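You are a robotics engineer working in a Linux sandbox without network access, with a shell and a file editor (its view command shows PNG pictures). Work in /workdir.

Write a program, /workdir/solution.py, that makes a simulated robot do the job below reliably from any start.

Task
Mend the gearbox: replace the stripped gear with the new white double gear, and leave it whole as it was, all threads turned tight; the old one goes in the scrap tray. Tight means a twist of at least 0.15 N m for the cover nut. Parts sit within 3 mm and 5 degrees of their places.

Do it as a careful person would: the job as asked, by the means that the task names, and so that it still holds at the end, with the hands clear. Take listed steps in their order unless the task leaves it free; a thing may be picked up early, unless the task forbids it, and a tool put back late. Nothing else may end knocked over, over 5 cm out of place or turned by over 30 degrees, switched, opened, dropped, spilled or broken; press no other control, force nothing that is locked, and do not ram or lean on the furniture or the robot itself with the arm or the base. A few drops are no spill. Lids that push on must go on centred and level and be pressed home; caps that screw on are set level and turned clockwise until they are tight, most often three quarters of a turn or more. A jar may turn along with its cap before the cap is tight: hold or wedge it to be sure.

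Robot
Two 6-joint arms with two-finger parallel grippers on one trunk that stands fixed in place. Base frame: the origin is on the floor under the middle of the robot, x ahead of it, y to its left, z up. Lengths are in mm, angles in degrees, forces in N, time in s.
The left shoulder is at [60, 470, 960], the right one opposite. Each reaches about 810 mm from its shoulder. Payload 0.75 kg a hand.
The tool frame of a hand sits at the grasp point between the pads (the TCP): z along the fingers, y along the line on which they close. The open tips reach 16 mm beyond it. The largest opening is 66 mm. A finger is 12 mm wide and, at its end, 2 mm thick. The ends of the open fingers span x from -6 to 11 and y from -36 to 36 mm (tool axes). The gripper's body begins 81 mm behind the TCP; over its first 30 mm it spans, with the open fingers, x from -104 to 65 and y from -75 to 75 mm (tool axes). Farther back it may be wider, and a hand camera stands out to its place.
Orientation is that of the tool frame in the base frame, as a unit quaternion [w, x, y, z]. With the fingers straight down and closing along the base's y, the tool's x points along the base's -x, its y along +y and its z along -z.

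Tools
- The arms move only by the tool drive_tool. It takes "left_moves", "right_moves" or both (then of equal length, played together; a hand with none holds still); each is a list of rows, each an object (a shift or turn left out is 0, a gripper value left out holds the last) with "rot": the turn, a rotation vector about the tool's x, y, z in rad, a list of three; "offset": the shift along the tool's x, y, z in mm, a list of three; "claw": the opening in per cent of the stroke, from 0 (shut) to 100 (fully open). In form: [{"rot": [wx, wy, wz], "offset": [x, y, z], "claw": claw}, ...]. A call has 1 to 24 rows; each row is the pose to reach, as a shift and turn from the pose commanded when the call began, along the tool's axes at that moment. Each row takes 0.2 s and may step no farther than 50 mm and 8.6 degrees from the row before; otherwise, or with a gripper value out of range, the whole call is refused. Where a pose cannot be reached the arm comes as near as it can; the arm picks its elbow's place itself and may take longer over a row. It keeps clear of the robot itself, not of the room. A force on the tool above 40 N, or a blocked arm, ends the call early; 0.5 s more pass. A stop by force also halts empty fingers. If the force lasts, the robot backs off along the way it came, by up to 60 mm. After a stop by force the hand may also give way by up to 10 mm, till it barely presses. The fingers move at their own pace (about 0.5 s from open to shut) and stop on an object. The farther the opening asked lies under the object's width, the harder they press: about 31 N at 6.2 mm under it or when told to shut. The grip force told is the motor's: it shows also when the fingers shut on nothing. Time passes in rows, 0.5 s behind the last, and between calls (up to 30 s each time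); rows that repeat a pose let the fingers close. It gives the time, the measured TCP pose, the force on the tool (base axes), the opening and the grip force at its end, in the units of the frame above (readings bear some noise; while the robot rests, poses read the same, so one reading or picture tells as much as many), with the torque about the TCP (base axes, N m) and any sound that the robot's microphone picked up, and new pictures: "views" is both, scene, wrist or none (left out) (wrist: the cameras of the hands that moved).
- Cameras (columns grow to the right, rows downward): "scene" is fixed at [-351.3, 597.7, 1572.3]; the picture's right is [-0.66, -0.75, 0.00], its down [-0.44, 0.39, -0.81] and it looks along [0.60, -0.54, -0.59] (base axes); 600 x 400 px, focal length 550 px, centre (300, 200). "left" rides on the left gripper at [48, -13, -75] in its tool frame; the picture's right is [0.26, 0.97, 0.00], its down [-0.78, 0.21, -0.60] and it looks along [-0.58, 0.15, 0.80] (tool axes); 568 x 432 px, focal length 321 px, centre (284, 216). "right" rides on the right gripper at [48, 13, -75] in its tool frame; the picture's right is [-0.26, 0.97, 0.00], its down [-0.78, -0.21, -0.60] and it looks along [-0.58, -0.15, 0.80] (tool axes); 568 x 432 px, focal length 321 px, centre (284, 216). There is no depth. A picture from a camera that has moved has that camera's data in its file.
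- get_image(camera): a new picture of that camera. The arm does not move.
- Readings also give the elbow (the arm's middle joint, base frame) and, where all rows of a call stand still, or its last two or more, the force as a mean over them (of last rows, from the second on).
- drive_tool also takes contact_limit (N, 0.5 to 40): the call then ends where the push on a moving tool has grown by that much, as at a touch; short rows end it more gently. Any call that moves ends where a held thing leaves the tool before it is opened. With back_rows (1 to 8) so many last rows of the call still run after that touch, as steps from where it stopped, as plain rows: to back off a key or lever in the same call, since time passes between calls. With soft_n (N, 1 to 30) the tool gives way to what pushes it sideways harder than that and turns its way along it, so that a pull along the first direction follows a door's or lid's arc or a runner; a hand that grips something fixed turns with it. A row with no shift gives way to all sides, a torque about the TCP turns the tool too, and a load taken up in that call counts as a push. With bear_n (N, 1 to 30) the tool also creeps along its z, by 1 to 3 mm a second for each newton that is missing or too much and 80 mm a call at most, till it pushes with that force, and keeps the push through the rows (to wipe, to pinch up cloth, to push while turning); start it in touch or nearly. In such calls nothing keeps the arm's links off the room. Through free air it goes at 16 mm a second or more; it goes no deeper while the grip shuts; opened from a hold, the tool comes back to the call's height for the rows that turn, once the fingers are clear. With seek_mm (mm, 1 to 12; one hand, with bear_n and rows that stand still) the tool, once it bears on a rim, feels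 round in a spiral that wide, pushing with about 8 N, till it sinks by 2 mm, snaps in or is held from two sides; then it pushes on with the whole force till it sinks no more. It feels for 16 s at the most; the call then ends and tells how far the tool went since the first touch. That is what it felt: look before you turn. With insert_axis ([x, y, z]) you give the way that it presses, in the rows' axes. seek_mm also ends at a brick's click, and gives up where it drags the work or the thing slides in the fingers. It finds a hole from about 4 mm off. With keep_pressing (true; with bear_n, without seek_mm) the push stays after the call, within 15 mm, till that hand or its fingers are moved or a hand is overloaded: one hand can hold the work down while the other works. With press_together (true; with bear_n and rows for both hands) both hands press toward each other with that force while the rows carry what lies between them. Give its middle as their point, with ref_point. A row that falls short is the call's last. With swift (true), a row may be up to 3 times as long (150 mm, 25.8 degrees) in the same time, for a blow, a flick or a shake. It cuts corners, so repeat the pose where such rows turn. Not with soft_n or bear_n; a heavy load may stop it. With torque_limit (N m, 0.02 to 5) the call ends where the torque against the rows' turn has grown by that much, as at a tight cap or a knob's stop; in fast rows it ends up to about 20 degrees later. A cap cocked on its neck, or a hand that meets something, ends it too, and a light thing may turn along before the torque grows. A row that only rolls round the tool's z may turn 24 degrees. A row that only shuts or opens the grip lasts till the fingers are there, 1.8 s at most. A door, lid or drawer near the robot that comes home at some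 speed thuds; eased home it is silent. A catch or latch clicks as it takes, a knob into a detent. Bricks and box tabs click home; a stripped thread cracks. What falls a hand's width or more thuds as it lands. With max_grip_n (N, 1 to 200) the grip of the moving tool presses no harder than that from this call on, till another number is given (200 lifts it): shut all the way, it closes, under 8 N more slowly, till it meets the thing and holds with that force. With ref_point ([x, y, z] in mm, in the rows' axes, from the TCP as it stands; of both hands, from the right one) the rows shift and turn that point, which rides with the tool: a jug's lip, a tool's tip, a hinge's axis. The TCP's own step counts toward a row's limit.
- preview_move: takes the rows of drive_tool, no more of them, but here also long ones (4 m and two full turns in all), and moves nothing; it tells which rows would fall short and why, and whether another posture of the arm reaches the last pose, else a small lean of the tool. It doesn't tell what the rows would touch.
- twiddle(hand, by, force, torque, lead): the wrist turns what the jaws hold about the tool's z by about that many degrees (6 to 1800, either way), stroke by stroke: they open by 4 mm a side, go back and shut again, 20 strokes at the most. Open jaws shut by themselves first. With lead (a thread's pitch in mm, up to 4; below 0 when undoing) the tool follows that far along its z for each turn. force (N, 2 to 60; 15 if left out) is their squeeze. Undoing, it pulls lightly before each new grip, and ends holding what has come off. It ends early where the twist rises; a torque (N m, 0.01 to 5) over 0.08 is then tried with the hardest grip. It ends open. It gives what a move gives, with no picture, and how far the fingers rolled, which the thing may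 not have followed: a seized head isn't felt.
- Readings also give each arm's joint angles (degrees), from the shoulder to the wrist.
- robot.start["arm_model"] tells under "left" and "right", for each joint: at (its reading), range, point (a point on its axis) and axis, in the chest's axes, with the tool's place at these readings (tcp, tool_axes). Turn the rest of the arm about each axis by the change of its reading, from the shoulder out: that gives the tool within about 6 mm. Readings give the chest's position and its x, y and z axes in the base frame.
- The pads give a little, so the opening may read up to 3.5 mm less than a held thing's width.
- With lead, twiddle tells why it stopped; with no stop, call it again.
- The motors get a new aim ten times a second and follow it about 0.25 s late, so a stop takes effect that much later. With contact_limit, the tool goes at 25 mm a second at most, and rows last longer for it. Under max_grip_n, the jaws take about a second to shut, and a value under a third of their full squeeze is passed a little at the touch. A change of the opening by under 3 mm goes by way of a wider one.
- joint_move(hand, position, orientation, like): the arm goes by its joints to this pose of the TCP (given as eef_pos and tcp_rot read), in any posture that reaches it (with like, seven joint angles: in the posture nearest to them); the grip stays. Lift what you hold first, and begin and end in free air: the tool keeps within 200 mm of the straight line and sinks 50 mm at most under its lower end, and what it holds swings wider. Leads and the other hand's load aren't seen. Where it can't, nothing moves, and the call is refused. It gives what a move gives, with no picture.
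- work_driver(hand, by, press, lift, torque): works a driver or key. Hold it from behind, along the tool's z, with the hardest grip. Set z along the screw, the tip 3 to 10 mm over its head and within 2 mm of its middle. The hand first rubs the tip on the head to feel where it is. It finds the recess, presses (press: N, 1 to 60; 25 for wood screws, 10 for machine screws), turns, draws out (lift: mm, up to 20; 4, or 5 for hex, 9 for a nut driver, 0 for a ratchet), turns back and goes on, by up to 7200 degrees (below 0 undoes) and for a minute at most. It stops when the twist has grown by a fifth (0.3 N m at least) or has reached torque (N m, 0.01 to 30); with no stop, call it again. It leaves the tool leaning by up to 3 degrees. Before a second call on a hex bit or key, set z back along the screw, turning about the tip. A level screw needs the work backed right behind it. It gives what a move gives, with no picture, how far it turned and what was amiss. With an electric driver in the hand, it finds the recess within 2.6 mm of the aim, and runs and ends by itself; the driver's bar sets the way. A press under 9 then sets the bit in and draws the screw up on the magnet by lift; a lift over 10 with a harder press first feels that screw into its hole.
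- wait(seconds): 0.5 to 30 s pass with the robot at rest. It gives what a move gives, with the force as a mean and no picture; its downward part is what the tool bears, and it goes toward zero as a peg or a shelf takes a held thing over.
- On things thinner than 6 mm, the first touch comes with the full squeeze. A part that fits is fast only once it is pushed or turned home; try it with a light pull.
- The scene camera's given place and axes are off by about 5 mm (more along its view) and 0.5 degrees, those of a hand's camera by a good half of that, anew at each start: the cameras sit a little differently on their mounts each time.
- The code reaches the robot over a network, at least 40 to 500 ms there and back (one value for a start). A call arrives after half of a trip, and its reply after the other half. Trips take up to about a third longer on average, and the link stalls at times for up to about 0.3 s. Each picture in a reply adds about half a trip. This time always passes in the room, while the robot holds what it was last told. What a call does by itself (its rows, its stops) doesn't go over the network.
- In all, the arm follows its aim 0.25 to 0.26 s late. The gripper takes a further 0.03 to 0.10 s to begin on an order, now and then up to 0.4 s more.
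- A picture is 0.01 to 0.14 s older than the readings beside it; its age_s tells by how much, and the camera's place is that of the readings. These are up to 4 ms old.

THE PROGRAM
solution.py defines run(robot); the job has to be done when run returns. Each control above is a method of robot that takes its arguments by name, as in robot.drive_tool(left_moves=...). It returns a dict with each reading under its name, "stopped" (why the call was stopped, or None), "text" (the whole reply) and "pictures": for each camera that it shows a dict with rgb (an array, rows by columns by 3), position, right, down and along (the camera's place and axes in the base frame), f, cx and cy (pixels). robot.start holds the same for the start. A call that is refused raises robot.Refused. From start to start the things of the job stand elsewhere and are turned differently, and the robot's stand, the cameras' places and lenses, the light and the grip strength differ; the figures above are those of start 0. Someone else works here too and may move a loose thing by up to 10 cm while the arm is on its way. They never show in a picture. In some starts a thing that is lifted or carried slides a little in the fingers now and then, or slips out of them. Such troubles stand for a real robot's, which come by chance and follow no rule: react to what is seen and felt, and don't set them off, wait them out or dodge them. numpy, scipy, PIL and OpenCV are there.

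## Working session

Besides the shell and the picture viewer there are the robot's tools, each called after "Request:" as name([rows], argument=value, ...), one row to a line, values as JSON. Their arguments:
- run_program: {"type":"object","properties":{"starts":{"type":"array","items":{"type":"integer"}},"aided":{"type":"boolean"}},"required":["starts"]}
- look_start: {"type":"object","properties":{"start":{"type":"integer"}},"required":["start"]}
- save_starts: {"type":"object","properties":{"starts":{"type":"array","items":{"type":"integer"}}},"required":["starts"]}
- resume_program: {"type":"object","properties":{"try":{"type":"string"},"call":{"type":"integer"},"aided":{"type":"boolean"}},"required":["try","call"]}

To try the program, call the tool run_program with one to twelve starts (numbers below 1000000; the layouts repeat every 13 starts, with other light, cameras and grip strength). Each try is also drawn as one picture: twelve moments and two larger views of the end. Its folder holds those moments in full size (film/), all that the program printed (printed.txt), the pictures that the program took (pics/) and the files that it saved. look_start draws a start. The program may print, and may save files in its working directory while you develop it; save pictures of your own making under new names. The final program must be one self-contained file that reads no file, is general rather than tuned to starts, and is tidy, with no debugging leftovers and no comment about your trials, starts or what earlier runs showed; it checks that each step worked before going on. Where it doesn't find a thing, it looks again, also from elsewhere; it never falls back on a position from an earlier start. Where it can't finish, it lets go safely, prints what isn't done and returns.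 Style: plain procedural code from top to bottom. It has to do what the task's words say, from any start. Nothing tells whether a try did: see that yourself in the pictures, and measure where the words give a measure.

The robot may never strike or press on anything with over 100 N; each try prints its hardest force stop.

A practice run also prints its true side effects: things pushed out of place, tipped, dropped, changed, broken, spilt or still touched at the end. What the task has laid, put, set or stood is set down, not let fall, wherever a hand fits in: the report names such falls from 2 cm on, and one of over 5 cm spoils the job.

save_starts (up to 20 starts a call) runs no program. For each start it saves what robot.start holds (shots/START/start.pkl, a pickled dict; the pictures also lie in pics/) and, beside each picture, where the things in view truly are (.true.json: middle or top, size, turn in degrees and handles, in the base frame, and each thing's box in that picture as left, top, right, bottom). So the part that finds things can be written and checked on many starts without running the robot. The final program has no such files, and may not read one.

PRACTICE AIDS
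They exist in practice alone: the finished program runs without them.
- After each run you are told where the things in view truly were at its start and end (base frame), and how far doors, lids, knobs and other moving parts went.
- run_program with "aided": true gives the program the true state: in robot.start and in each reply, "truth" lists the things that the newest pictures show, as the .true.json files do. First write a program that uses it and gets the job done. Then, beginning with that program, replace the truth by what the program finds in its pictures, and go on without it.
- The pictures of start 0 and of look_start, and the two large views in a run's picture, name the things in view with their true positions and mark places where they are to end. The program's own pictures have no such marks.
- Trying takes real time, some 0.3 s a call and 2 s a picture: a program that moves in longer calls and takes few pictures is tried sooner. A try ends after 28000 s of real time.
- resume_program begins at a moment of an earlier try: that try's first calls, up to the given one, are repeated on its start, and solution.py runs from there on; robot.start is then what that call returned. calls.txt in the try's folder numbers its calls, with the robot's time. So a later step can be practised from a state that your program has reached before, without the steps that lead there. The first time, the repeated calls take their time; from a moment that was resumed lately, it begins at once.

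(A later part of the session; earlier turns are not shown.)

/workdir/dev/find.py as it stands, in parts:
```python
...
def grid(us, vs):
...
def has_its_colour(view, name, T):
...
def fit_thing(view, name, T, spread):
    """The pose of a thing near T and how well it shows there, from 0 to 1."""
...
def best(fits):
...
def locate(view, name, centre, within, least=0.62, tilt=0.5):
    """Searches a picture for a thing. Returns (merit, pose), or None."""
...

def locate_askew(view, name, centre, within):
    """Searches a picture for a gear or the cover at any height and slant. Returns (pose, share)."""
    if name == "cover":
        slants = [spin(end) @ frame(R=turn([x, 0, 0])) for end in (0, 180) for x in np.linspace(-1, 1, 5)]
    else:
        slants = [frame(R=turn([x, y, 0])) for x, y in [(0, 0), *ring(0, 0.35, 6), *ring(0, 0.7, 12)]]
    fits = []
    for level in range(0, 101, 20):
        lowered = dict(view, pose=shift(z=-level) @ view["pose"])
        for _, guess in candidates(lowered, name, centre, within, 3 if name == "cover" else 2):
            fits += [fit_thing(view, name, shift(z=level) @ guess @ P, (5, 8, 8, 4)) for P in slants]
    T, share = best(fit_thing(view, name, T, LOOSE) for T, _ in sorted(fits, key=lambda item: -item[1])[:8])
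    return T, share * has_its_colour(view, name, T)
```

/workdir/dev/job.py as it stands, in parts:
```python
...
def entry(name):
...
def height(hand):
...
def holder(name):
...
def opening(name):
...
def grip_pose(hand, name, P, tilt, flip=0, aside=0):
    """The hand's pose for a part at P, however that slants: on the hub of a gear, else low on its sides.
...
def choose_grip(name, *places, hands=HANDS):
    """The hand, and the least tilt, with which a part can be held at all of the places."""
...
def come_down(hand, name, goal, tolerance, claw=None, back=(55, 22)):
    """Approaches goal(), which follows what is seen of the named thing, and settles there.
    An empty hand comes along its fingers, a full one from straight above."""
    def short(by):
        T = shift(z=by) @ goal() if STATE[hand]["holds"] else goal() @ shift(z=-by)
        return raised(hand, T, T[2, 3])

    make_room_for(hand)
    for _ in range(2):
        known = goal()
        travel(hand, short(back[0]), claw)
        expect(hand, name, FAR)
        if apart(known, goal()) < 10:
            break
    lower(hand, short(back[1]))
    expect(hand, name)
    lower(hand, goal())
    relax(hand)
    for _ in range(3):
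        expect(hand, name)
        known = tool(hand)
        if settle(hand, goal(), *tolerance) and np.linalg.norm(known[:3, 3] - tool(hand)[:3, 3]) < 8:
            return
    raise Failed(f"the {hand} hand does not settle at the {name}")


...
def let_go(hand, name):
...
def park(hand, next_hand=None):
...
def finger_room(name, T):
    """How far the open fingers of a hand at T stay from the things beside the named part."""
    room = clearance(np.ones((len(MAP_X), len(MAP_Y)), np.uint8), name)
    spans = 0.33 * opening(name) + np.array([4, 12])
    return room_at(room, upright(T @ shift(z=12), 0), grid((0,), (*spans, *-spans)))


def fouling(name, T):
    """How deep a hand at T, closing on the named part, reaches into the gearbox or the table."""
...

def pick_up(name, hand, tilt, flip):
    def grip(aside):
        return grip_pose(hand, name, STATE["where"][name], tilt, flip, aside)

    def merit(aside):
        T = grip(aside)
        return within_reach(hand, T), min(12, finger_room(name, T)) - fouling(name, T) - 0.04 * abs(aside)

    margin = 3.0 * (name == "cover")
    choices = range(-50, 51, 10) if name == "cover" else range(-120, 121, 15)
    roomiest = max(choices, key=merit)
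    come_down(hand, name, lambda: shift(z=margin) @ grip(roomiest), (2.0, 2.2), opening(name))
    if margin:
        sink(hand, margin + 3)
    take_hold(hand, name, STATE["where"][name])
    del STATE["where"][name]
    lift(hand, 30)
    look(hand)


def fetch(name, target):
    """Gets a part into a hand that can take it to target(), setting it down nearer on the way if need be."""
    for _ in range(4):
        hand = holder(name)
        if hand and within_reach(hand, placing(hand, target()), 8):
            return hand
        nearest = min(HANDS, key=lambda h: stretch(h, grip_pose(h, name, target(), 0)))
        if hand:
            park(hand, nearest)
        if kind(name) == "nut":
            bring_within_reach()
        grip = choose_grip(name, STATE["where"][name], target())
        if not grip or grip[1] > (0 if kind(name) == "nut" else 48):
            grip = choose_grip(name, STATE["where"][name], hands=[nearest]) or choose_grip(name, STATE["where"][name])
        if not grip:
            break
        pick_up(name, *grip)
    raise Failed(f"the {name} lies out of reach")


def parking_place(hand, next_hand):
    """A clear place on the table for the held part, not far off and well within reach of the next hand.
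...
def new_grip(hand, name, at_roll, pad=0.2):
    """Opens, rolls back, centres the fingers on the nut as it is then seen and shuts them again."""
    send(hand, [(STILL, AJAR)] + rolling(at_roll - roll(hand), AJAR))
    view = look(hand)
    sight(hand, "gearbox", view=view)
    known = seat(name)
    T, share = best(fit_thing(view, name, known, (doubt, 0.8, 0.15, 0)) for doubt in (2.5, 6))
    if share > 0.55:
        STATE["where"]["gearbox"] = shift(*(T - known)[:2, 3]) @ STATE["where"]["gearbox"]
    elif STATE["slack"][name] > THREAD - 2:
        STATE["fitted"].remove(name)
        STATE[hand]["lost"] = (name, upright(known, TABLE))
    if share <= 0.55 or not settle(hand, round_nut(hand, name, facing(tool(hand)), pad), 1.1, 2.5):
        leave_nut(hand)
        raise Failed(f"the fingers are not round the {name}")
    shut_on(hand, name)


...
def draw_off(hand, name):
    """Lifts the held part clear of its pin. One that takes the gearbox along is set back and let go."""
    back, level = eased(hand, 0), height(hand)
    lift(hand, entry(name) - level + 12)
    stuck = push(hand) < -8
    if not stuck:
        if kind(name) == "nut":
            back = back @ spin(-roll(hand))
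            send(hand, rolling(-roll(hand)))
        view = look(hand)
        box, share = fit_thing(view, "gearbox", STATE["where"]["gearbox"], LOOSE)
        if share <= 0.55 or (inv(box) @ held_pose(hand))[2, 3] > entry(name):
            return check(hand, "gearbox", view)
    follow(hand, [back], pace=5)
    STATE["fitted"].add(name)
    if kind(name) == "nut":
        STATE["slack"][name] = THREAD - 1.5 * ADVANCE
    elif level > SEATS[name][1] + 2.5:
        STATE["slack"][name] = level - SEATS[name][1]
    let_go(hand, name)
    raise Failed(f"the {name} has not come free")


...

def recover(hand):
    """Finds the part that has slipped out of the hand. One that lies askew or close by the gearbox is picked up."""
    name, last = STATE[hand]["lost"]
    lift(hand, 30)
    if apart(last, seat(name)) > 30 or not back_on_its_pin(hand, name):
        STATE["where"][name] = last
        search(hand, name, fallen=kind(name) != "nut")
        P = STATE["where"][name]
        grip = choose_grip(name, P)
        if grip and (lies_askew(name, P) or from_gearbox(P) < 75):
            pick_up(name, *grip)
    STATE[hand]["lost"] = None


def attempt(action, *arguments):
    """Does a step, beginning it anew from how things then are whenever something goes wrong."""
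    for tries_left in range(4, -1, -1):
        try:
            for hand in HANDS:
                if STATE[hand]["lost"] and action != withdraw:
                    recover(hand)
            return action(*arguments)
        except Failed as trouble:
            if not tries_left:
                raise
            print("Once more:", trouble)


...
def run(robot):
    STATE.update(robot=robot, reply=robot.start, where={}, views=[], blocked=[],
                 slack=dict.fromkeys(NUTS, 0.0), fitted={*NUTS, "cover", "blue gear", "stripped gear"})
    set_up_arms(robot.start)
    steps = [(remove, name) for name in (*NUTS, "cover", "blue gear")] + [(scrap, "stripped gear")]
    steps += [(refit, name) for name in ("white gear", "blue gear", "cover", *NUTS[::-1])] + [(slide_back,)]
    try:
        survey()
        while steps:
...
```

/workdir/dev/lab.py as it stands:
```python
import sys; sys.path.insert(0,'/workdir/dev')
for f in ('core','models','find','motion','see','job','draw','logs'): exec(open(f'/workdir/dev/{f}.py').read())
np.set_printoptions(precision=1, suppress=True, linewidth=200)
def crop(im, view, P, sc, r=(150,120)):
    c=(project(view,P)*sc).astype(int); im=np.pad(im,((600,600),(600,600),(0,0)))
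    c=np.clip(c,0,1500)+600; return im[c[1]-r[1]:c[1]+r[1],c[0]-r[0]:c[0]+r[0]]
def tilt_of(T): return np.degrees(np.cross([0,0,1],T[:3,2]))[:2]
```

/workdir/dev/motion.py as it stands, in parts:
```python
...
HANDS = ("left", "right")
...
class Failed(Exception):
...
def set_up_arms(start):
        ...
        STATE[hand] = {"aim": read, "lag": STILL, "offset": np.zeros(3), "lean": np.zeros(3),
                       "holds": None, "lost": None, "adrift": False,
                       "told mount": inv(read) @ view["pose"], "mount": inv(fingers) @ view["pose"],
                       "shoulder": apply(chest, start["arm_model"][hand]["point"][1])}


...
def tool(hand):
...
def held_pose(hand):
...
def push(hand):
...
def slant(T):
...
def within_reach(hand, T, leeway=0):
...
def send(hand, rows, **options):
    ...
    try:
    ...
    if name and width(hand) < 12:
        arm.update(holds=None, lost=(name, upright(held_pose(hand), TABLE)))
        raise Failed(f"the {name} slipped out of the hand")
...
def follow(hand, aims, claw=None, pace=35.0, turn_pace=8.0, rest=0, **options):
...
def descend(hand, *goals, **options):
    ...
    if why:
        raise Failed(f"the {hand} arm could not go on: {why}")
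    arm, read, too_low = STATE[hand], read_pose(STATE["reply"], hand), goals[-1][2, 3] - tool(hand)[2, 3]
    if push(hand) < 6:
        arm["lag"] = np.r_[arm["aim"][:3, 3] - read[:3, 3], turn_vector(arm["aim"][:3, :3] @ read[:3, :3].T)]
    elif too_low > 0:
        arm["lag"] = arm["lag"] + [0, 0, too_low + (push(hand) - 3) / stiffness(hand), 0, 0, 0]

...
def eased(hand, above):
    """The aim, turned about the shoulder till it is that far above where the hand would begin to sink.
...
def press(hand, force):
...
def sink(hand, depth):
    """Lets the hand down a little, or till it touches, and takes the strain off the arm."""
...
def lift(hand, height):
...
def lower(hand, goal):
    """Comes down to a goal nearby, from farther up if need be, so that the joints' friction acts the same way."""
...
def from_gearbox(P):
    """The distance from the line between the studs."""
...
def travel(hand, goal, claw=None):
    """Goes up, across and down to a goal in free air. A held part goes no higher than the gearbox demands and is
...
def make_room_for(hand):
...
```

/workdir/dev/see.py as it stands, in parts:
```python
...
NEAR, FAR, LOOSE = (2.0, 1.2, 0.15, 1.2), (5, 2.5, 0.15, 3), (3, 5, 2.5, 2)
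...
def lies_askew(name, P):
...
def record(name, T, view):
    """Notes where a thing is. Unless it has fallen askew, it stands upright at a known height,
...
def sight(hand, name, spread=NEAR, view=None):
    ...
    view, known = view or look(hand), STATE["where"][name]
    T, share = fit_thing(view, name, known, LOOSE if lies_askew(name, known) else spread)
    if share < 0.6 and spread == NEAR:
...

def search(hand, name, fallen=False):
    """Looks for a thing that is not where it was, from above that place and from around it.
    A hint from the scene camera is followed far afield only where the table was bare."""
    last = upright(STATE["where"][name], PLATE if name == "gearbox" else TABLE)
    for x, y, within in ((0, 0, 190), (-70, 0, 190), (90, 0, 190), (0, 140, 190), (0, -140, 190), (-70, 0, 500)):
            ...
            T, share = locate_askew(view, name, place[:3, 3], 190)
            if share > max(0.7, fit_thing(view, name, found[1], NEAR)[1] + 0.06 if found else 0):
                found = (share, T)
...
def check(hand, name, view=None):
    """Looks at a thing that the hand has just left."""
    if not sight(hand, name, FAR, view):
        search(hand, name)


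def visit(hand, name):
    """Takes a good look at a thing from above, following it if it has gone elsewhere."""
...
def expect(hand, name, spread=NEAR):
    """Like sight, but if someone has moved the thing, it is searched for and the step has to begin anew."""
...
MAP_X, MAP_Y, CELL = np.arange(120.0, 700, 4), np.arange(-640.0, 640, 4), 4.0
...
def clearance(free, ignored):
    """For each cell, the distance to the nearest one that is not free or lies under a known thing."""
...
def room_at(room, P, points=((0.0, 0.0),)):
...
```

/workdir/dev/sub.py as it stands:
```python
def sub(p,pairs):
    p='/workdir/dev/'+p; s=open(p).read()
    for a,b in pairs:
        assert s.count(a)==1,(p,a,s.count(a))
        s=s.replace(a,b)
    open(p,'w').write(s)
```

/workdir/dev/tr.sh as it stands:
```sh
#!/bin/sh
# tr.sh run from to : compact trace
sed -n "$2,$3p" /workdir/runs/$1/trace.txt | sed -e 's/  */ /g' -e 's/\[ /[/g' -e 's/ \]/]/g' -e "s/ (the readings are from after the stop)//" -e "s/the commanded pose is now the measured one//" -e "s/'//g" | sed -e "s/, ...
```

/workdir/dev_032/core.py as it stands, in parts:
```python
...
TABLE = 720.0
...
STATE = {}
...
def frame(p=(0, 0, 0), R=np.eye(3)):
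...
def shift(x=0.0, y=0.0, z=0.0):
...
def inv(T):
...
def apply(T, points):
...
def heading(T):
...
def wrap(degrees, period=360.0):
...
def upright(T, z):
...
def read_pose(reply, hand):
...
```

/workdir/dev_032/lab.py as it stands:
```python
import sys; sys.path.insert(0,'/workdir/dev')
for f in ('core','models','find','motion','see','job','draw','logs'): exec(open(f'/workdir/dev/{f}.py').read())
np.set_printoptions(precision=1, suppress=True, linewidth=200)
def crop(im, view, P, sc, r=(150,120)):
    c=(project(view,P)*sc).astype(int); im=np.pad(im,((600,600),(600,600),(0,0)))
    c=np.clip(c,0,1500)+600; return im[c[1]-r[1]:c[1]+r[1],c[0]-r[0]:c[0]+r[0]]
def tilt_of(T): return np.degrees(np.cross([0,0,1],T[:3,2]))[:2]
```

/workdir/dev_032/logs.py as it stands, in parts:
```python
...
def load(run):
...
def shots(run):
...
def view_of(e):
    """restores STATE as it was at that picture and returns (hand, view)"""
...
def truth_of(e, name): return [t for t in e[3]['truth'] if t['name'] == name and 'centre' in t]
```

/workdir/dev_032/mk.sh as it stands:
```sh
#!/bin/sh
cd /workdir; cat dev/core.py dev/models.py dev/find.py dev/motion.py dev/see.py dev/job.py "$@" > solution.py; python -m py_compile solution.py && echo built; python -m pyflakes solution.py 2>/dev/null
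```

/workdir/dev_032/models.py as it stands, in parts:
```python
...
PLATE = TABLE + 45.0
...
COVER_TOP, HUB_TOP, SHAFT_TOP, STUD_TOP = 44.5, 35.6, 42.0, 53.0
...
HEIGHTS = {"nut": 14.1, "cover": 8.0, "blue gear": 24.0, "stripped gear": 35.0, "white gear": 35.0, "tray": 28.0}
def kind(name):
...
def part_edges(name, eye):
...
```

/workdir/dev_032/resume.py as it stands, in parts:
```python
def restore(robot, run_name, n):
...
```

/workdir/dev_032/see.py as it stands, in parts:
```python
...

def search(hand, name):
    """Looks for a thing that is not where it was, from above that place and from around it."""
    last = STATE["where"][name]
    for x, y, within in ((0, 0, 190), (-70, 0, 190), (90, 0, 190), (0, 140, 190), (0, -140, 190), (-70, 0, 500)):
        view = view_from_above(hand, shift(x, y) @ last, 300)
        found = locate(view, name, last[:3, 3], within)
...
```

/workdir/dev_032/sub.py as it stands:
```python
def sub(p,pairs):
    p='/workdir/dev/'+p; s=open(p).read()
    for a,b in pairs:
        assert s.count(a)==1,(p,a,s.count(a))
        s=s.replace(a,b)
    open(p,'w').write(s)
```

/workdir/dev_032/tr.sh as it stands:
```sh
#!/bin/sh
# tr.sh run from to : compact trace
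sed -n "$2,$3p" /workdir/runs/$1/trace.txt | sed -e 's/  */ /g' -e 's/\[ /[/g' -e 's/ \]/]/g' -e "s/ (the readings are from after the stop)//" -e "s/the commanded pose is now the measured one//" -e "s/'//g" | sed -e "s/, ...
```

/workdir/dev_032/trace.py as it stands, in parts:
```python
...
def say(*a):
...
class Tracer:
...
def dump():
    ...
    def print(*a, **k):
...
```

```bash
cd /workdir/dev
cat > t_fallen.py <<'E'
exec(open('/workdir/dev/lab.py').read())
import time
from multiprocessing import Pool
CASES=[(140,175),(140,199),(141,184),(142,190),(143,179),(143,182),(143,185),(144,159),(146,179),(147,144),(148,162),(149,175),(145,197),(145,202),(145,207)]
def one(c):
    s,n=c; S=shots(f'033_start{s}')
    n=min(k for k in S if k>=n and S[k][2]['camera']!='scene')
    e=S[n]; h,v=view_of(e); last=STATE[h]['lost'][1] if STATE[h]['lost'] else STATE['where']['cover']
    c=v['pose'][:3,3]+v['pose'][:3,2]*0; 
    t0=time.time()
    f=locate(v,'cover',last[:3,3],190)
    T,share=locate_askew(v,'cover',last[:3,3],190)
    tr=truth_of(e,'gearbox cover')
    return '%d #%d %.0fs'%(s,n,time.time()-t0), 'flat', None if not f else (f[1][:3,3].round(), round(fit_thing(v,'cover',f[1],NEAR)[1],2)), 'askew', T[:3,3].round(), round(heading(T)), round(slant(T)), round(share,2), [(t['centre'],t['yaw'],t['tilt']) for t in tr]
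if __name__=='__main__':
    with Pool(8) as p:
        for r in p.map(one,CASES): print(*r)
E
nproc; python - <<'E'
from sub import sub
sub('find.py',[('''    T, share = best(fit_thing(view, name, T, LOOSE) for T, _ in sorted(fits, key=lambda item: -item[1])[:8])
    return T, share * has_its_colour(view, name, T)
''','''    fits = [fit_thing(view, name, T, LOOSE) for T, _ in sorted(fits, key=lambda f: -f[1] * is_borne(name, f[0]))[:8]]
    return best((T, share * is_borne(name, T) * has_its_colour(view, name, T)) for T, share in fits)
'''),('''def locate_askew(''','''def is_borne(name, T):
    """Whether a part at T reaches down to the table or to the low things on it, or else lies on the gearbox."""
    lowest = apply(T, part_edges(name, (0, 0, 200))[:, :3])[:, 2].min()
    return TABLE - 12 < lowest < (PLATE + STUD_TOP + 12 if from_gearbox(T) < 45 else TABLE + 25)


def locate_askew(''')])
E
sed -i 's/part_edges(name, (0, 0, 200))/part_edges(name, np.array([0, 0, 200]))/' find.py; OMP_NUM_THREADS=1 python t_fallen.py
```

```text
2
140 #175 22s flat (array([354., -24., 718.]), np.float64(0.91)) askew [354. -24. 718.] -48 1 0.91 [([352.0, -34.0, 724.0], -46.0, 180)]
140 #199 22s flat (array([356.,   1., 719.]), np.float64(0.92)) askew [356.   1. 719.] -50 1 0.92 [([358.0, -9.0, 724.0], -48.0, 180)]
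141 #184 23s flat (array([ 436., -250.,  724.]), np.float64(0.73)) askew [ 435. -251.  727.] -168 18 0.86 [([439.0, -257.0, 731.0], -170.0, 19)]
142 #190 23s flat None askew [403. 167. 741.] -57 13 0.91 [([414.0, 166.0, 744.0], -60.0, 167)]
143 #179 23s flat None askew [591. 181. 728.] 86 49 0.64 [([367.0, 154.0, 738.0], 179.0, 137)]
143 #182 23s flat None askew [626.  20. 753.] 91 32 0.6 [([367.0, 154.0, 738.0], 179.0, 137)]
143 #185 22s flat None askew [613. 345. 723.] 88 20 0.49 [([367.0, 154.0, 738.0], 179.0, 137)]
144 #159 22s flat (array([382.,  58., 721.]), np.float64(0.9)) askew [382.  58. 721.] -70 0 0.9 [([393.0, 63.0, 724.0], -69.0, 0)]
146 #180 20s flat None askew [736.  24. 759.] -23 55 0.75 [([370.0, -63.0, 724.0], -87.0, 0)]
147 #144 17s flat (array([254., 345., 747.]), np.float64(0.71)) askew [255. 343. 741.] -145 21 0.87 [([255.0, 337.0, 745.0], -143.0, 166)]
148 #162 19s flat (array([362.,  52., 721.]), np.float64(0.91)) askew [362.  52. 721.] -94 2 0.91 [([356.0, 59.0, 724.0], -96.0, 0)]
149 #175 19s flat None askew [443.  92. 737.] -42 12 0.82 [([442.0, 108.0, 739.0], -42.0, 169)]
145 #197 19s flat None askew [586.  25. 766.] 100 66 0.44 []
145 #202 18s flat None askew [598.  63. 735.] -78 45 0.72 [([472.0, -163.0, 4.0], -45.0, 180)]
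145 #207 19s flat None askew [593.  73. 750.] -78 59 0.63 []
```

```bash
cd /workdir/dev; python crp.py 3 0.9 033_start143:176,179,182 033_start147:144 033_start149:175 033_start142:190
```

```text
(no output)
```

View /tmp/a.png

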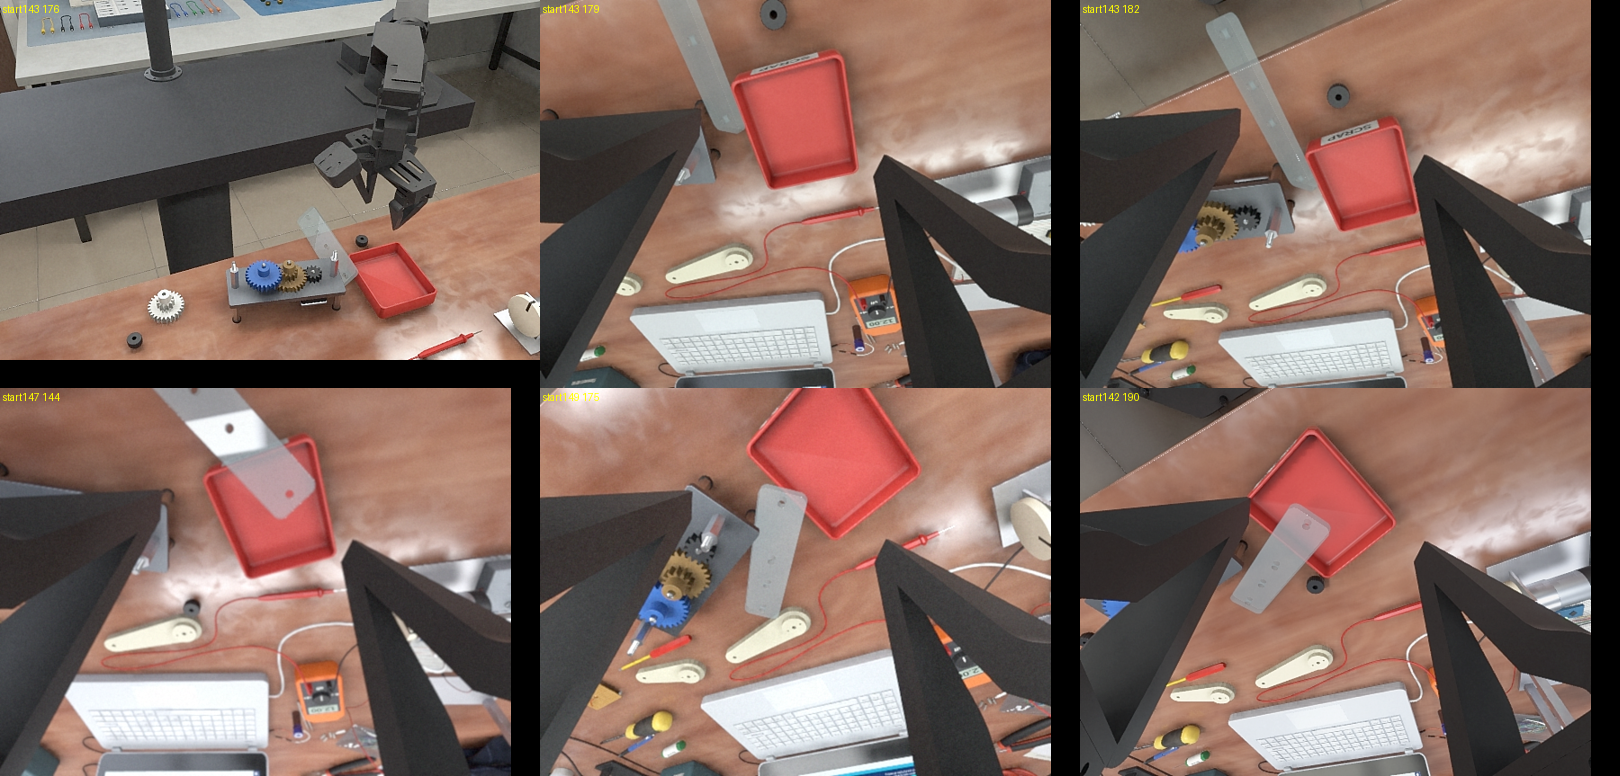

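```bash
cd /workdir/dev; cat > t_foul.py <<'E'
exec(open('/workdir/dev/lab.py').read())
for s,n in [(140,175),(140,199),(141,184),(142,190),(144,159),(146,257),(147,144),(148,162),(149,175)]:
    S=shots(f'033_start{s}'); e=S[n]; h,v=view_of(e)
    last=STATE[h]['lost'][1] if STATE[h]['lost'] else STATE['where']['cover']
    T,share=locate_askew(v,'cover',last[:3,3],190); record('cover',T,v); P=STATE['where']['cover']
    g=choose_grip('cover',P); hand,tilt,flip=g
    print(s,n,'rel',(inv(STATE['where']['gearbox'])@P)[:3,3],round(wrap(heading(P)-heading(STATE['where']['gearbox']),180)),'slant',round(slant(P)),g)
    print('   foul',[round(fouling('cover',grip_pose(hand,'cover',P,tilt,flip,a))) for a in range(-70,71,10)])
    print('   room',[round(finger_room('cover',grip_pose(hand,'cover',P,tilt,flip,a))) for a in range(-70,71,10)])
    print('   tips',[round(apply(grip_pose(hand,'cover',P,tilt,flip,a),[0,0,16])[2]-720) for a in range(-70,71,10)])
E
OMP_NUM_THREADS=1 python t_foul.py
```

```text
140 175 rel [ -3.8 -71.2 -46.7] 16 slant 0 ('right', 0, 180)
   foul [0, 0, 10, 20, 40, 50, 69, 118, 136, 152, 179, 194, 205, 205, 200]
   room [9, 9, 6, 0, 0, 0, 0, 0, 0, 0, 0, 0, 0, 0, 0]
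   tips [0, 0, 0, 0, 0, 0, 0, 0, 0, 0, 0, 0, 0, 0, 0]
140 199 rel [-25.7 -58.3 -45.4] 14 slant 0 ('left', 0, 0)
   foul [20, 30, 80, 100, 120, 130, 160, 178, 188, 190, 191, 194, 197, 191, 191]
   room [9, 0, 0, 0, 0, 0, 0, 0, 0, 0, 0, 0, 0, 0, 0]
   tips [2, 2, 2, 2, 2, 2, 2, 2, 2, 2, 2, 2, 2, 2, 2]
141 184 rel [102.1 113.8 -36.6] -50 slant 18 ('right', 0, 180)
   foul [0, 0, 0, 0, 0, 0, 0, 0, 10, 10, 10, 18, 26, 26, 18]
   room [42, 31, 26, 17, 16, 14, 17, 22, 30, 32, 26, 17, 8, 0, 0]
   tips [11, 11, 10, 10, 10, 10, 10, 10, 10, 10, 10, 9, 9, 9, 9]
142 190 rel [-94.6  69.7 -23.4] 20 slant 13 ('left', 0, 0)
   foul [0, 0, 0, 0, 4, 7, 24, 53, 27, 9, 10, 0, 0, 0, 0]
   room [0, 0, 0, 0, 0, 8, 0, 0, 0, 0, 4, 4, 8, 12, 13]
   tips [38, 36, 34, 31, 29, 27, 25, 23, 21, 18, 16, 14, 12, 10, 8]
144 159 rel [-15.   64.2 -45.2] 1 slant 0 ('left', 0, 0)
   foul [90, 130, 140, 140, 147, 155, 157, 165, 171, 173, 171, 173, 173, 153, 157]
   room [0, 0, 0, 0, 0, 0, 0, 0, 0, 0, 0, 0, 0, 0, 0]
   tips [3, 3, 3, 3, 3, 3, 3, 3, 3, 3, 3, 3, 3, 3, 3]
146 257 rel [ 24.7 -61.1 -44.7] 0 slant 0 ('right', 0, 180)
   foul [170, 177, 187, 187, 197, 203, 203, 203, 196, 203, 183, 183, 183, 130, 70]
   room [0, 0, 0, 0, 0, 0, 0, 0, 0, 0, 0, 0, 0, 0, 4]
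   tips [2, 2, 2, 2, 2, 2, 2, 2, 2, 2, 2, 2, 2, 2, 2]
147 144 rel [-130.  -109.4  -23.4] -34 slant 21 ('left', 0, 180)
   foul [0, 0, 0, 0, 0, 0, 0, 0, 0, 0, 0, 0, 0, 0, 0]
   room [0, 0, 0, 0, 0, 0, 0, 11, 20, 30, 39, 48, 55, 64, 60]
   tips [40, 38, 36, 34, 31, 29, 27, 25, 22, 20, 18, 15, 13, 11, 9]
148 162 rel [-34.1 -54.7 -43.5] 9 slant 0 ('left', 0, 0)
   foul [0, 20, 100, 140, 189, 179, 168, 174, 178, 185, 186, 182, 193, 183, 185]
   room [17, 6, 0, 0, 0, 0, 0, 0, 0, 0, 0, 0, 0, 0, 0]
   tips [3, 3, 3, 3, 3, 3, 3, 3, 3, 3, 3, 3, 3, 3, 3]
149 175 rel [-53.1  70.9 -28.5] 27 slant 12 ('left', 0, 0)
   foul [26, 60, 126, 129, 110, 102, 75, 40, 18, 20, 7, 0, 0, 0, 0]
   room [0, 0, 0, 0, 0, 0, 0, 0, 4, 4, 8, 13, 18, 23, 29]
   tips [30, 28, 27, 25, 23, 22, 20, 19, 17, 16, 14, 13, 11, 10, 8]
```

```bash
cd /workdir/dev; python - <<'E'
from sub import sub
sub('see.py',[('''def search(hand, name, fallen=False):
    """Looks for a thing that is not where it was, from above that place and from around it.
    A hint from the scene camera is followed far afield only where the table was bare."""
    last = upright(''','''def search(hand, name):
    """Looks for a thing that is not where it was, from above that place and from around it. A part last seen aloft
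    may have fallen askew. A hint from the scene camera is followed far afield only where the table was bare."""
    fallen = kind(name) != "nut" and lies_askew(name, STATE["where"][name])
    last = upright('''),("max(0.7, fit_thing","max(0.77, fit_thing")])
sub('motion.py',[('''lost=(name, upright(held_pose(hand), TABLE)))''','''lost=(name, held_pose(hand)))'''),
('''    if why:
        raise Failed(f"the {hand} arm could not go on: {why}")
    arm, read, too_low = STATE[hand], read_pose(STATE["reply"], hand), goals[-1][2, 3] - tool(hand)[2, 3]
''','''    arm, read, too_low = STATE[hand], read_pose(STATE["reply"], hand), goals[-1][2, 3] - tool(hand)[2, 3]
    if why or (too_low < -8 and push(hand) > 15):
        lift(hand, 30)
        raise Failed(f"the {hand} arm could not go on: {why or 'something is in the way'}")
''')])
sub('job.py',[('''(name, upright(known, TABLE))''','''(name, known)'''),
('''    room = clearance(np.ones((len(MAP_X), len(MAP_Y)), np.uint8), name)
    spans = 0.33 * opening(name) + np.array([4, 12])
    return room_at(room, upright(T @ shift(z=12), 0), grid((0,), (*spans, *-spans)))
''','''    room = clearance(np.ones((len(MAP_X), len(MAP_Y)), np.uint8), name)
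    spans, tips = 0.33 * opening(name) + np.array([4, 12]), T @ shift(z=16)
    return max(room_at(room, upright(tips, 0), grid((0,), (*spans, *-spans))), tips[2, 3] - TABLE - HEIGHTS["tray"])
'''),
('''def pick_up(name, hand, tilt, flip):
    def grip(aside):
        return grip_pose(hand, name, STATE["where"][name], tilt, flip, aside)

    def merit(aside):
        T = grip(aside)
        return within_reach(hand, T), min(12, finger_room(name, T)) - fouling(name, T) - 0.04 * abs(aside)

    margin = 3.0 * (name == "cover")
    choices = range(-50, 51, 10) if name == "cover" else range(-120, 121, 15)
    roomiest = max(choices, key=merit)
''','''def drag_clear(hand, name, grip):
    """Draws a part that lies hard by the gearbox away from it, with the shut fingertips pressed on its top."""
    box = STATE["where"]["gearbox"]
    beside = (inv(box) @ STATE["where"][name])[1, 3]
    away = np.sign(beside) * box[:3, 1]
    come_down(hand, name, lambda: frame(14 * away + [0, 0, 11]) @ grip(0), (3, 2.2), 0)
    sink(hand, 7)
    press(hand, 8)
    way = frame(max(20, 100 - abs(beside)) * away)
    follow(hand, [way @ STATE[hand]["aim"]], pace=4)
    STATE["where"][name] = way @ STATE["where"][name]
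    let_go(hand, name)
    check(hand, name)


def pick_up(name, hand, tilt, flip):
    def grip(aside):
        return grip_pose(hand, name, STATE["where"][name], tilt, flip, aside)

    def merit(aside):
        T = grip(aside)
        return within_reach(hand, T), min(12, finger_room(name, T)) - fouling(name, T) - 0.04 * abs(aside)

    margin = 3.0 * (name == "cover")
    choices = range(-60, 61, 10) if name == "cover" else range(-120, 121, 15)
    if name == "cover" and not lies_askew(name, STATE["where"][name]) and max(map(merit, choices))[1] < -12:
        drag_clear(hand, name, grip)
    roomiest = max(choices, key=merit)
'''),
('''    """Lifts the held part clear of its pin. One that takes the gearbox along is set back and let go."""
    back, level = eased(hand, 0), height(hand)
    lift(hand, entry(name) - level + 12)
    stuck = push(hand) < -8
    if not stuck:
        if kind(name) == "nut":
''','''    """Lifts the held part clear of its pin, twice if it slides down in the fingers.
    One that takes the gearbox along is set back and let go."""
    back, level = eased(hand, 0), height(hand)
    for _ in range(2):
        lift(hand, entry(name) - height(hand) + 12)
        if push(hand) < -8:
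            break
        if kind(name) == "nut":
'''),
('''            return check(hand, "gearbox", view)
    follow(hand, [back], pace=5)
''','''            return check(hand, "gearbox", view)
        if height(hand) > entry(name) + 6:
            break
    follow(hand, [back], pace=5)
'''),
('''    """Finds the part that has slipped out of the hand. One that lies askew or close by the gearbox is picked up."""
''','''    """Finds the part that has slipped out of the hand. One that lies askew or by the gearbox is laid elsewhere."""
'''),
('''        search(hand, name, fallen=kind(name) != "nut")
''','''        search(hand, name)
'''),
('''            pick_up(name, *grip)
    STATE[hand]["lost"] = None
''','''            pick_up(name, *grip)
    STATE[hand]["lost"] = None
    if holder(name):
        park(holder(name))
''')])
sub('inject.py',[("(name, upright(held_pose(hand), TABLE))","(name, held_pose(hand))")])
E
cat resume.py ex15.py; grep -n 'holds\|lost' job.py | head -40
```

```text
def restore(robot, run_name, n):
    start, log = pickle.load(open('/workdir/runs/%s/log.pkl' % run_name, 'rb'))
    e = next(e for e in log if e[0] == n + 1)
    STATE.update(e[4]); STATE.update(robot=Tracer(robot), reply=robot.start, views=[])
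    STATE['robot'].n = n
    for m in log:
        if m[0] <= n and m[1] == 'drive_tool': STATE['reply'] = m[3]
    for m in log:
        if m[1] == 'get_image' and m[0] < 12:
            cam = m[2]['camera']; v = make_view(m[3]['pictures'][cam])
            if cam != 'scene': v['read'] = v['pose'] @ inv(STATE[cam]['told mount'])
            STATE['views'].append((None if cam == 'scene' else cam, v))

def run(robot):
    restore(robot, '029_start113', 334)
    hand, name = 'left', 'right nut'
    try:
        say('===== holds_fast', holds_fast(hand)); seen()
        try: draw_off(hand, name)
        except Failed as e: say('!!!!! first', e)
        look(hand); seen()
        attempt(refit, name)
    except Failed as e: say('!!!!! END', e)
    finally: dump()
31:    return next((hand for hand in HANDS if STATE[hand]["holds"] == name), None)
66:        T = shift(z=by) @ goal() if STATE[hand]["holds"] else goal() @ shift(z=-by)
103:    STATE[hand].update(holds=name, grip=grip)
107:    STATE[hand]["holds"] = None
116:    if STATE[hand]["holds"] == "cover":
135:    name = STATE[hand]["holds"]
233:    name, here = STATE[hand]["holds"], tool(hand)
343:        STATE[hand]["lost"] = (name, known)
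493:def holds_fast(hand):
522:    return holds_fast(hand)
608:    name, last = STATE[hand]["lost"]
617:    STATE[hand]["lost"] = None
627:                if STATE[hand]["lost"] and action != withdraw:
637:    """Sets down what the hand holds and takes the hand out of the way."""
638:    if STATE[hand]["holds"]:
```

```bash
cd /workdir/dev; python - <<'E'
from sub import sub
sub('motion.py',[('''        arm.update(holds=None, lost=(name, held_pose(hand)))
''','''        arm["holds"], STATE["lost"] = None, (hand, name, held_pose(hand))
'''),('''"holds": None, "lost": None, "adrift": False,
                       "told mount"''','''"holds": None,
                       "adrift": False, "told mount"''')])
sub('job.py',[('''STATE[hand]["lost"] = (name, known)''','''STATE["lost"] = (hand, name, known)'''),
('''    STATE["where"][name] = way @ STATE["where"][name]
    let_go(hand, name)
    check(hand, name)
''','''    STATE["where"][name] = way @ STATE["where"][name]
    lift(hand, 30)
    visit(hand, name)
'''),
('def recover(hand):','def recover(hand, name, last):'),
('''    name, last = STATE[hand]["lost"]
''',''),
('''    STATE[hand]["lost"] = None
    if holder''','''    STATE["lost"] = None
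    if holder'''),
('''            for hand in HANDS:
                if STATE[hand]["lost"] and action != withdraw:
                    recover(hand)
''','''            if STATE["lost"] and action != withdraw:
                recover(*STATE["lost"])
'''),('views=[], blocked=[],','views=[], blocked=[], lost=None,')])
sub('inject.py',[("STATE[hand]['lost'] = (name, held_pose(hand))","STATE['lost'] = (hand, name, held_pose(hand))"),('views=[], blocked=[],','views=[], blocked=[], lost=None,')])
sub('trace.py',[("""    def recover(hand):
        say('----- recover', STATE[hand]['lost'][0], STATE[hand]['lost'][1][:3, 3])
        try: _recover(hand)""","""    def recover(hand, name, last):
        say('----- recover', name, last[:3, 3])
        try: _recover(hand, name, last)""")])
E
grep -n -A4 'STATE\[hand\] = ' motion.py
cat > ex16.py <<'E'

def run(robot):
    for name, n in (('033_start144', 156), ('033_start148', 159), ('033_start149', 172), ('033_start147', 141), ('033_start146', 254)):
        log = pickle.load(open('/workdir/runs/%s/log.pkl' % name, 'rb'))[1]
        if abs(next(e for e in log if e[0] == n)[3]['time_s'] - robot.start['time_s']) < 1.5: break
    say('restoring', name, n)
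    restore(robot, name, n)
    STATE['lost'] = next(((h, STATE[h]['lost'][0], shift(z=130) @ STATE[h]['lost'][1]) for h in HANDS if STATE[h]['lost']), None)
    try:
        attempt(refit, 'cover')
    except Failed as e: say('!!!!! END', e)
    finally: dump()
E
./mk.sh /workdir/dev/trace.py /workdir/dev/resume.py /workdir/dev/ex16.py; sed -n 154,158p ../runs/033_start144/calls.txt | cut -c1-150
```

```text
25:        STATE[hand] = {"aim": read, "lag": STILL, "offset": np.zeros(3), "lean": np.zeros(3),
26-                       "holds": None,
27-                       "adrift": False, "told mount": inv(read) @ view["pose"], "mount": inv(fingers) @ view["pose"],
28-                       "shoulder": apply(chest, start["arm_model"][hand]["point"][1])}
29-
built
154 244.3 s drive_tool
155 245.9 s wait
156 246.0 s get_image
157 247.8 s drive_tool
158 249.6 s drive_tool
```

Request:
resume_program(try="033_start144", call=156, aided=true)

```text
start 144: the program crashed; ended at 246 s after 0 calls; force stops 0; side effects: none; picture: runs/034_start144/film.png
truly, at the start (base frame, mm): gearbox frame middle [338.0, 27.0, 769.0], turned -68.0 degrees; pinion middle [321.0, 68.0, 772.0], turned -68.0 degrees; white double gear middle [353.0, -154.0, 737.0], turned -25.0 degrees; blue gear middle [350.0, -3.0, 789.0], turned -68.0 degrees; gearbox cover middle [338.0, 27.0, 806.0], turned -68.0 degrees; cover nut middle [309.0, 97.0, 817.0], turned -68.0 degrees; cover nut middle [366.0, -44.0, 817.0], turned -68.0 degrees; stripped gear middle [336.0, 33.0, 783.0], turned -68.0 degrees; scrap tray top [402.0, 241.0, 724.0], turned -83.0 degrees; scrap tray middle [402.0, 241.0, 734.0], turned -83.0 degrees; printed wheel middle [522.0, 348.0, 760.0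], turned to 0.0 degrees (shut 0.0, open 360.0); test probe middle [504.0, 240.0, 726.0], turned -90.0 degrees; USB cable middle [612.0, 271.0, 735.0]; motor test rig middle [522.0, 420.0, 751.0], turned -90.0 degrees; USB plug middle [598.0, 402.0, 752.0], turned -96.0 degrees; wire connector middle [730.0, 370.0, 881.0], turned -102.0 degrees
truly, at the end (base frame, mm): gearbox frame middle [336.0, 27.0, 769.0], turned -70.0 degrees; pinion middle [321.0, 69.0, 772.0], turned -71.0 degrees; white double gear middle [353.0, -154.0, 737.0], turned -25.0 degrees; blue gear middle [347.0, -3.0, 789.0], turned -72.0 degrees; gearbox cover middle [393.0, 63.0, 724.0], turned -69.0 degrees; cover nut middle [301.0, 222.0, 727.0], turned -93.0 degrees; cover nut middle [429.0, -168.0, 727.0], turned -97.0 degrees; stripped gear middle [335.0, 33.0, 783.0], turned -70.0 degrees; scrap tray top [402.0, 241.0, 724.0], turned -83.0 degrees; long link middle [547.0, 30.0, 728.0], turned -82.0 degrees; insulated screwdriver middle [494.0, -133.0, 726.0], turned 180.0 degrees; red meter lead middle [590.0, 85.0, 726.0]; scrap tray middle [402.0, 241.0, 734.0], turned -83.0 degrees; test probe middle [504.0, 240.0, 726.0], turned -90.0 degrees; short link middle [539.0, -141.0, 728.0], turned -110.0 degrees; USB cable middle [612.0, 271.0, 735.0]
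truly, parts that move: printed wheel turns from 0 (shut) to 360 (open) degrees: 0 at the start, 0 to 0 on the way, 0 at the end; speed knob turns from 0 (shut) to 270 (open) degrees: 0 at the start, 0 to 0 on the way, 0 at the end; enter key slides from 0 (shut) to 2 (open) mm: -0 at the start, -0 to -0 on the way, -0 at the end
Traceback (most recent call last):
  File "solution.py", line 1814, in run
    if abs(next(e for e in log if e[0] == n)[3]['time_s'] - robot.start['time_s']) < 1.5: break
           ~~~~~~~~~~~~~~~~~~~~~~~~~~~~~~~~~~~~^^^^^^^^^^
KeyError: 'time_s'
```

```bash
cd /workdir/dev; python - <<'E'
from sub import sub
sub('ex16.py',[("if abs(next(e for e in log if e[0] == n)[3]['time_s'] - robot.start['time_s']) < 1.5: break","if np.allclose(next(e for e in log if e[0] == n)[3]['pictures']['scene']['position'], robot.start['pictures']['scene']['position'], atol=0.2): break"),(", ('033_start146', 254)","")])
sub('motion.py',[('''"lean": np.zeros(3),
                       "holds": None,
''','''"lean": np.zeros(3), "holds": None,
''')])
E
./mk.sh /workdir/dev/trace.py /workdir/dev/resume.py /workdir/dev/ex16.py
```

```text
built
```

Request:
resume_program(try="033_start144", call=156, aided=true)

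```text
start 144: the program ran to its end; ended at 353 s after 65 calls; force stops 0; side effects: none; picture: runs/035_start144/film.png
truly, at the start (base frame, mm): gearbox frame middle [338.0, 27.0, 769.0], turned -68.0 degrees; pinion middle [321.0, 68.0, 772.0], turned -68.0 degrees; white double gear middle [353.0, -154.0, 737.0], turned -25.0 degrees; blue gear middle [350.0, -3.0, 789.0], turned -68.0 degrees; gearbox cover middle [338.0, 27.0, 806.0], turned -68.0 degrees; cover nut middle [309.0, 97.0, 817.0], turned -68.0 degrees; cover nut middle [366.0, -44.0, 817.0], turned -68.0 degrees; stripped gear middle [336.0, 33.0, 783.0], turned -68.0 degrees; scrap tray top [402.0, 241.0, 724.0], turned -83.0 degrees; scrap tray middle [402.0, 241.0, 734.0], turned -83.0 degrees; printed wheel middle [522.0, 348.0, 760.0], turned to 0.0 degrees (shut 0.0, open 360.0); test probe middle [504.0, 240.0, 726.0], turned -90.0 degrees; USB cable middle [612.0, 271.0, 735.0]; motor test rig middle [522.0, 420.0, 751.0], turned -90.0 degrees; USB plug middle [598.0, 402.0, 752.0], turned -96.0 degrees; wire connector middle [730.0, 370.0, 881.0], turned -102.0 degrees
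truly, at the end (base frame, mm): gearbox frame middle [336.0, 27.0, 769.0], turned -70.0 degrees; pinion middle [321.0, 69.0, 772.0], turned -71.0 degrees; white double gear middle [353.0, -154.0, 737.0], turned -25.0 degrees; blue gear middle [347.0, -3.0, 789.0], turned -72.0 degrees; gearbox cover middle [393.0, 63.0, 724.0], turned -69.0 degrees; cover nut middle [301.0, 222.0, 727.0], turned -93.0 degrees; cover nut middle [429.0, -168.0, 727.0], turned -97.0 degrees; stripped gear middle [335.0, 33.0, 783.0], turned -70.0 degrees; scrap tray top [402.0, 241.0, 724.0], turned -83.0 degrees; scrap tray middle [402.0, 241.0, 734.0], turned -83.0 degrees; long link middle [547.0, 30.0, 728.0], turned -82.0 degrees; test probe middle [504.0, 240.0, 726.0], turned -90.0 degrees; red meter lead middle [590.0, 85.0, 726.0]; insulated screwdriver middle [494.0, -133.0, 726.0], turned 180.0 degrees; short link middle [539.0, -141.0, 728.0], turned -110.0 degrees; USB cable middle [612.0, 271.0, 735.0]
truly, parts that move: printed wheel turns from 0 (shut) to 360 (open) degrees: 0 at the start, 0 to 0 on the way, 0 at the end
Once more: the cover is not where it was
Once more: the cover is not where it was
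Once more: the cover is not where it was
Once more: the cover is not where it was
```

```bash
cd /workdir; dev/tr.sh 035_start144 1 40 200; cd dev; python - <<'E'
from logs import shots
print(sorted(shots('035_start144'))[:8])
E
```

```text
restoring 033_start144 156
===== refit cover
----- recover cover [393.6 51.2 850.]
157 t=248 l lift<recover [397. 47.9 909.1] off [0.3 1. -23.6] F [-0.8, 0.9, -3.9] 0.05 w 66.0 0.0 roll 16.7 
158 t=250 l travel<view_from_above [368.2 82.4 921.9] off [2.2 -3.6 -4.6] F [4.4, -5.5, 2.8] -0.01 w 66.0 0.1 roll 2.7 
 #159 cover [381.9 58.2 721.1] -70.2 [co 0.71, co 0.89] T(393 63 724 y-69 t0) 
160 t=259 l travel<come_down [393.2 62.2 816.4] off [-0.8 -1.3 6.1] F [2.3, -1.5, 3.0] 0.01 w 0.0 15.7 roll 21.2 
 #161 cover [382.9 58.8 720.2] -70.0 [co 0.80] T(393 63 724 y-69 t0) 
162 t=261 l lower<come_down [394.1 61.9 767.1] off [-3.9 0.1 1.5] F [-6.2, 6.5, 1.9] 0.04 w 0.0 16.2 roll 21.6 
 #163 cover [383. 58.9 719.6] -69.9 [co 0.18, co 0.21] T(393 63 724 y-69 t0) 
164 t=262 l lower<come_down [398.7 60.8 749.] off [-2.6 0.2 1.4] F [-5.6, 6.7, 1.8] -0.02 w 0.0 16.0 roll 22.6 
165 t=263 l relax<come_down [399.8 60.3 748.5] off [-4.4 3.2 -11.1] F [0.7, -1.8, -1.1] 0.07 w 0.0 15.8 roll 22.6 
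167 t=265 l lift<expect [402.2 57.8 780.4] off [-5.3 4.5 -23.4] F [-0.5, 0.6, -4.8] 0.0 w 0.0 16.4 roll 22.6 
168 t=268 l travel<view_from_above [361.3 89.1 924.3] off [1.6 -2.5 -4.3] F [3.8, -4.2, 0.7] 0.0 w 65.7 0.0 roll 2.3 
 #169 cover [382.1 57.7 720.6] -70.1 [co 0.41, co 0.38] T(393 63 724 y-69 t0) 
 fitted [blue gear, stripped gear] {left nut: 6.0, right nut: 6.0} None
 truth frame 336 27 769 y-70 t0; inion 321 69 772 y-71 t0; gear 353 -154 737 y-25 t0; gear 347 -3 789 y-72 t0; cover 393 63 724 y-69 t0; r nut 301 222 727 y-93 t0; r nut 429 -168 727 y-97 t0; gear 335
!!!!! Once more: the cover is not where it was []
----- recover cover [393.6 51.2 850.]
170 t=270 l lift<recover [360.7 89.4 962.5] off [0.5 -1.5 -20.4] F [-0.3, 1.2, -3.4] -0.02 w 65.7 0.0 roll 2.2 
171 t=271 l travel<view_from_above [366.4 85.8 940.4] off [0.6 -0.7 6.1] F [1.0, -1.2, 2.9] -0.02 w 65.7 0.0 roll 2.1 
 #172 cover [382.3 58.3 721.7] -70.2 [co 0.62, co 0.91] T(393 63 724 y-69 t0) 
173 t=281 l travel<come_down [397.8 56.9 805.9] off [1.9 -3.8 5.7] F [1.4, -1.2, 2.3] -0.02 w 0.0 16.4 roll 21.7 
 #174 cover [382.7 59. 719.8] -70.0 [co 0.76] T(393 63 724 y-69 t0) 
175 t=282 l lower<come_down [398.9 60.6 771.] off [3.8 -4. 5.4] F [0.9, -1.7, 1.5] 0.01 w 0.0 16.2 roll 22.4 
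 #176 cover [382.9 58.9 719.6] -69.9 [co 0.21, co 0.22] T(393 63 724 y-69 t0) 
177 t=284 l lower<come_down [397. 61.6 748.5] off [3.6 -3. 4.9] F [1.2, -0.3, 2.4] 0.01 w 0.0 16.6 roll 21.9 
178 t=284 l relax<come_down [396. 61.6 747.9] off [-0.5 0.6 -7.7] F [-1.4, 1.4, -0.3] -0.01 w 0.0 16.1 roll 22.0 
180 t=286 l lift<expect [396.9 60.1 779.2] off [-2.9 3. -20.3] F [3.3, -4.2, -3.3] 0.02 w 0.0 17.0 roll 22.0 
181 t=289 l travel<view_from_above [354.9 94.7 920.5] off [1.5 -0.2 -4.7] F [3.7, -5.4, 1.4] -0.04 w 65.7 0.2 roll 2.1 
 #182 cover [381.9 57.7 721.1] -70.1 [co 0.26, co 0.18] T(393 63 724 y-69 t0) 
 fitted [blue gear, stripped gear] {left nut: 6.0, right nut: 6.0} None
 truth frame 336 27 769 y-70 t0; inion 321 69 772 y-71 t0; gear 353 -154 737 y-25 t0; gear 347 -3 789 y-72 t0; cover 393 63 724 y-69 t0; r nut 301 222 727 y-93 t0; r nut 429 -168 727 y-97 t0; gear 335
!!!!! Once more: the cover is not where it was []
----- recover cover [393.6 51.2 850.]
183 t=292 l lift<recover [353.7 94.8 959.8] off [-0.4 0.7 -19.2] F [0.1, 0.4, -3.6] -0.02 w 65.7 0.2 roll 1.9 
184 t=293 l travel<view_from_above [366. 81.5 941.] off [0. -2.7 6.3] F [1.5, -1.1, 2.6] 0.03 w 65.7 0.1 roll 2.0 
 #185 cover [382.2 58.3 721.6] -70.2 [co 0.46, co 0.91] T(393 63 724 y-69 t0) 
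186 t=302 l travel<come_down [399.6 60.2 806.3] off [3.2 -2.5 6.5] F [1.9, -1.4, 1.8] -0.01 w 0.0 16.3 roll 21.8 
 #187 cover [383. 59. 719.8] -70.0 [co 0.76] T(393 63 724 y-69 t0) 
[159, 161, 163, 166, 169, 172, 174, 176]
```

```bash
cd /workdir/dev; python - <<'E'
from sub import sub
sub('job.py',[('''    come_down(hand, name, lambda: frame(14 * away + [0, 0, 11]) @ grip(0), (3, 2.2), 0)
    sink(hand, 7)
    press(hand, 8)
''','''    make_room_for(hand)
    travel(hand, frame(11 * away + [0, 0, 55]) @ grip(0), 0)
    expect(hand, name, FAR)
    lower(hand, frame(11 * away + [0, 0, 15]) @ grip(0))
    sink(hand, 16)
    press(hand, 8)
''')])
E
./mk.sh /workdir/dev/trace.py /workdir/dev/resume.py /workdir/dev/ex16.py
```

```text
built
```

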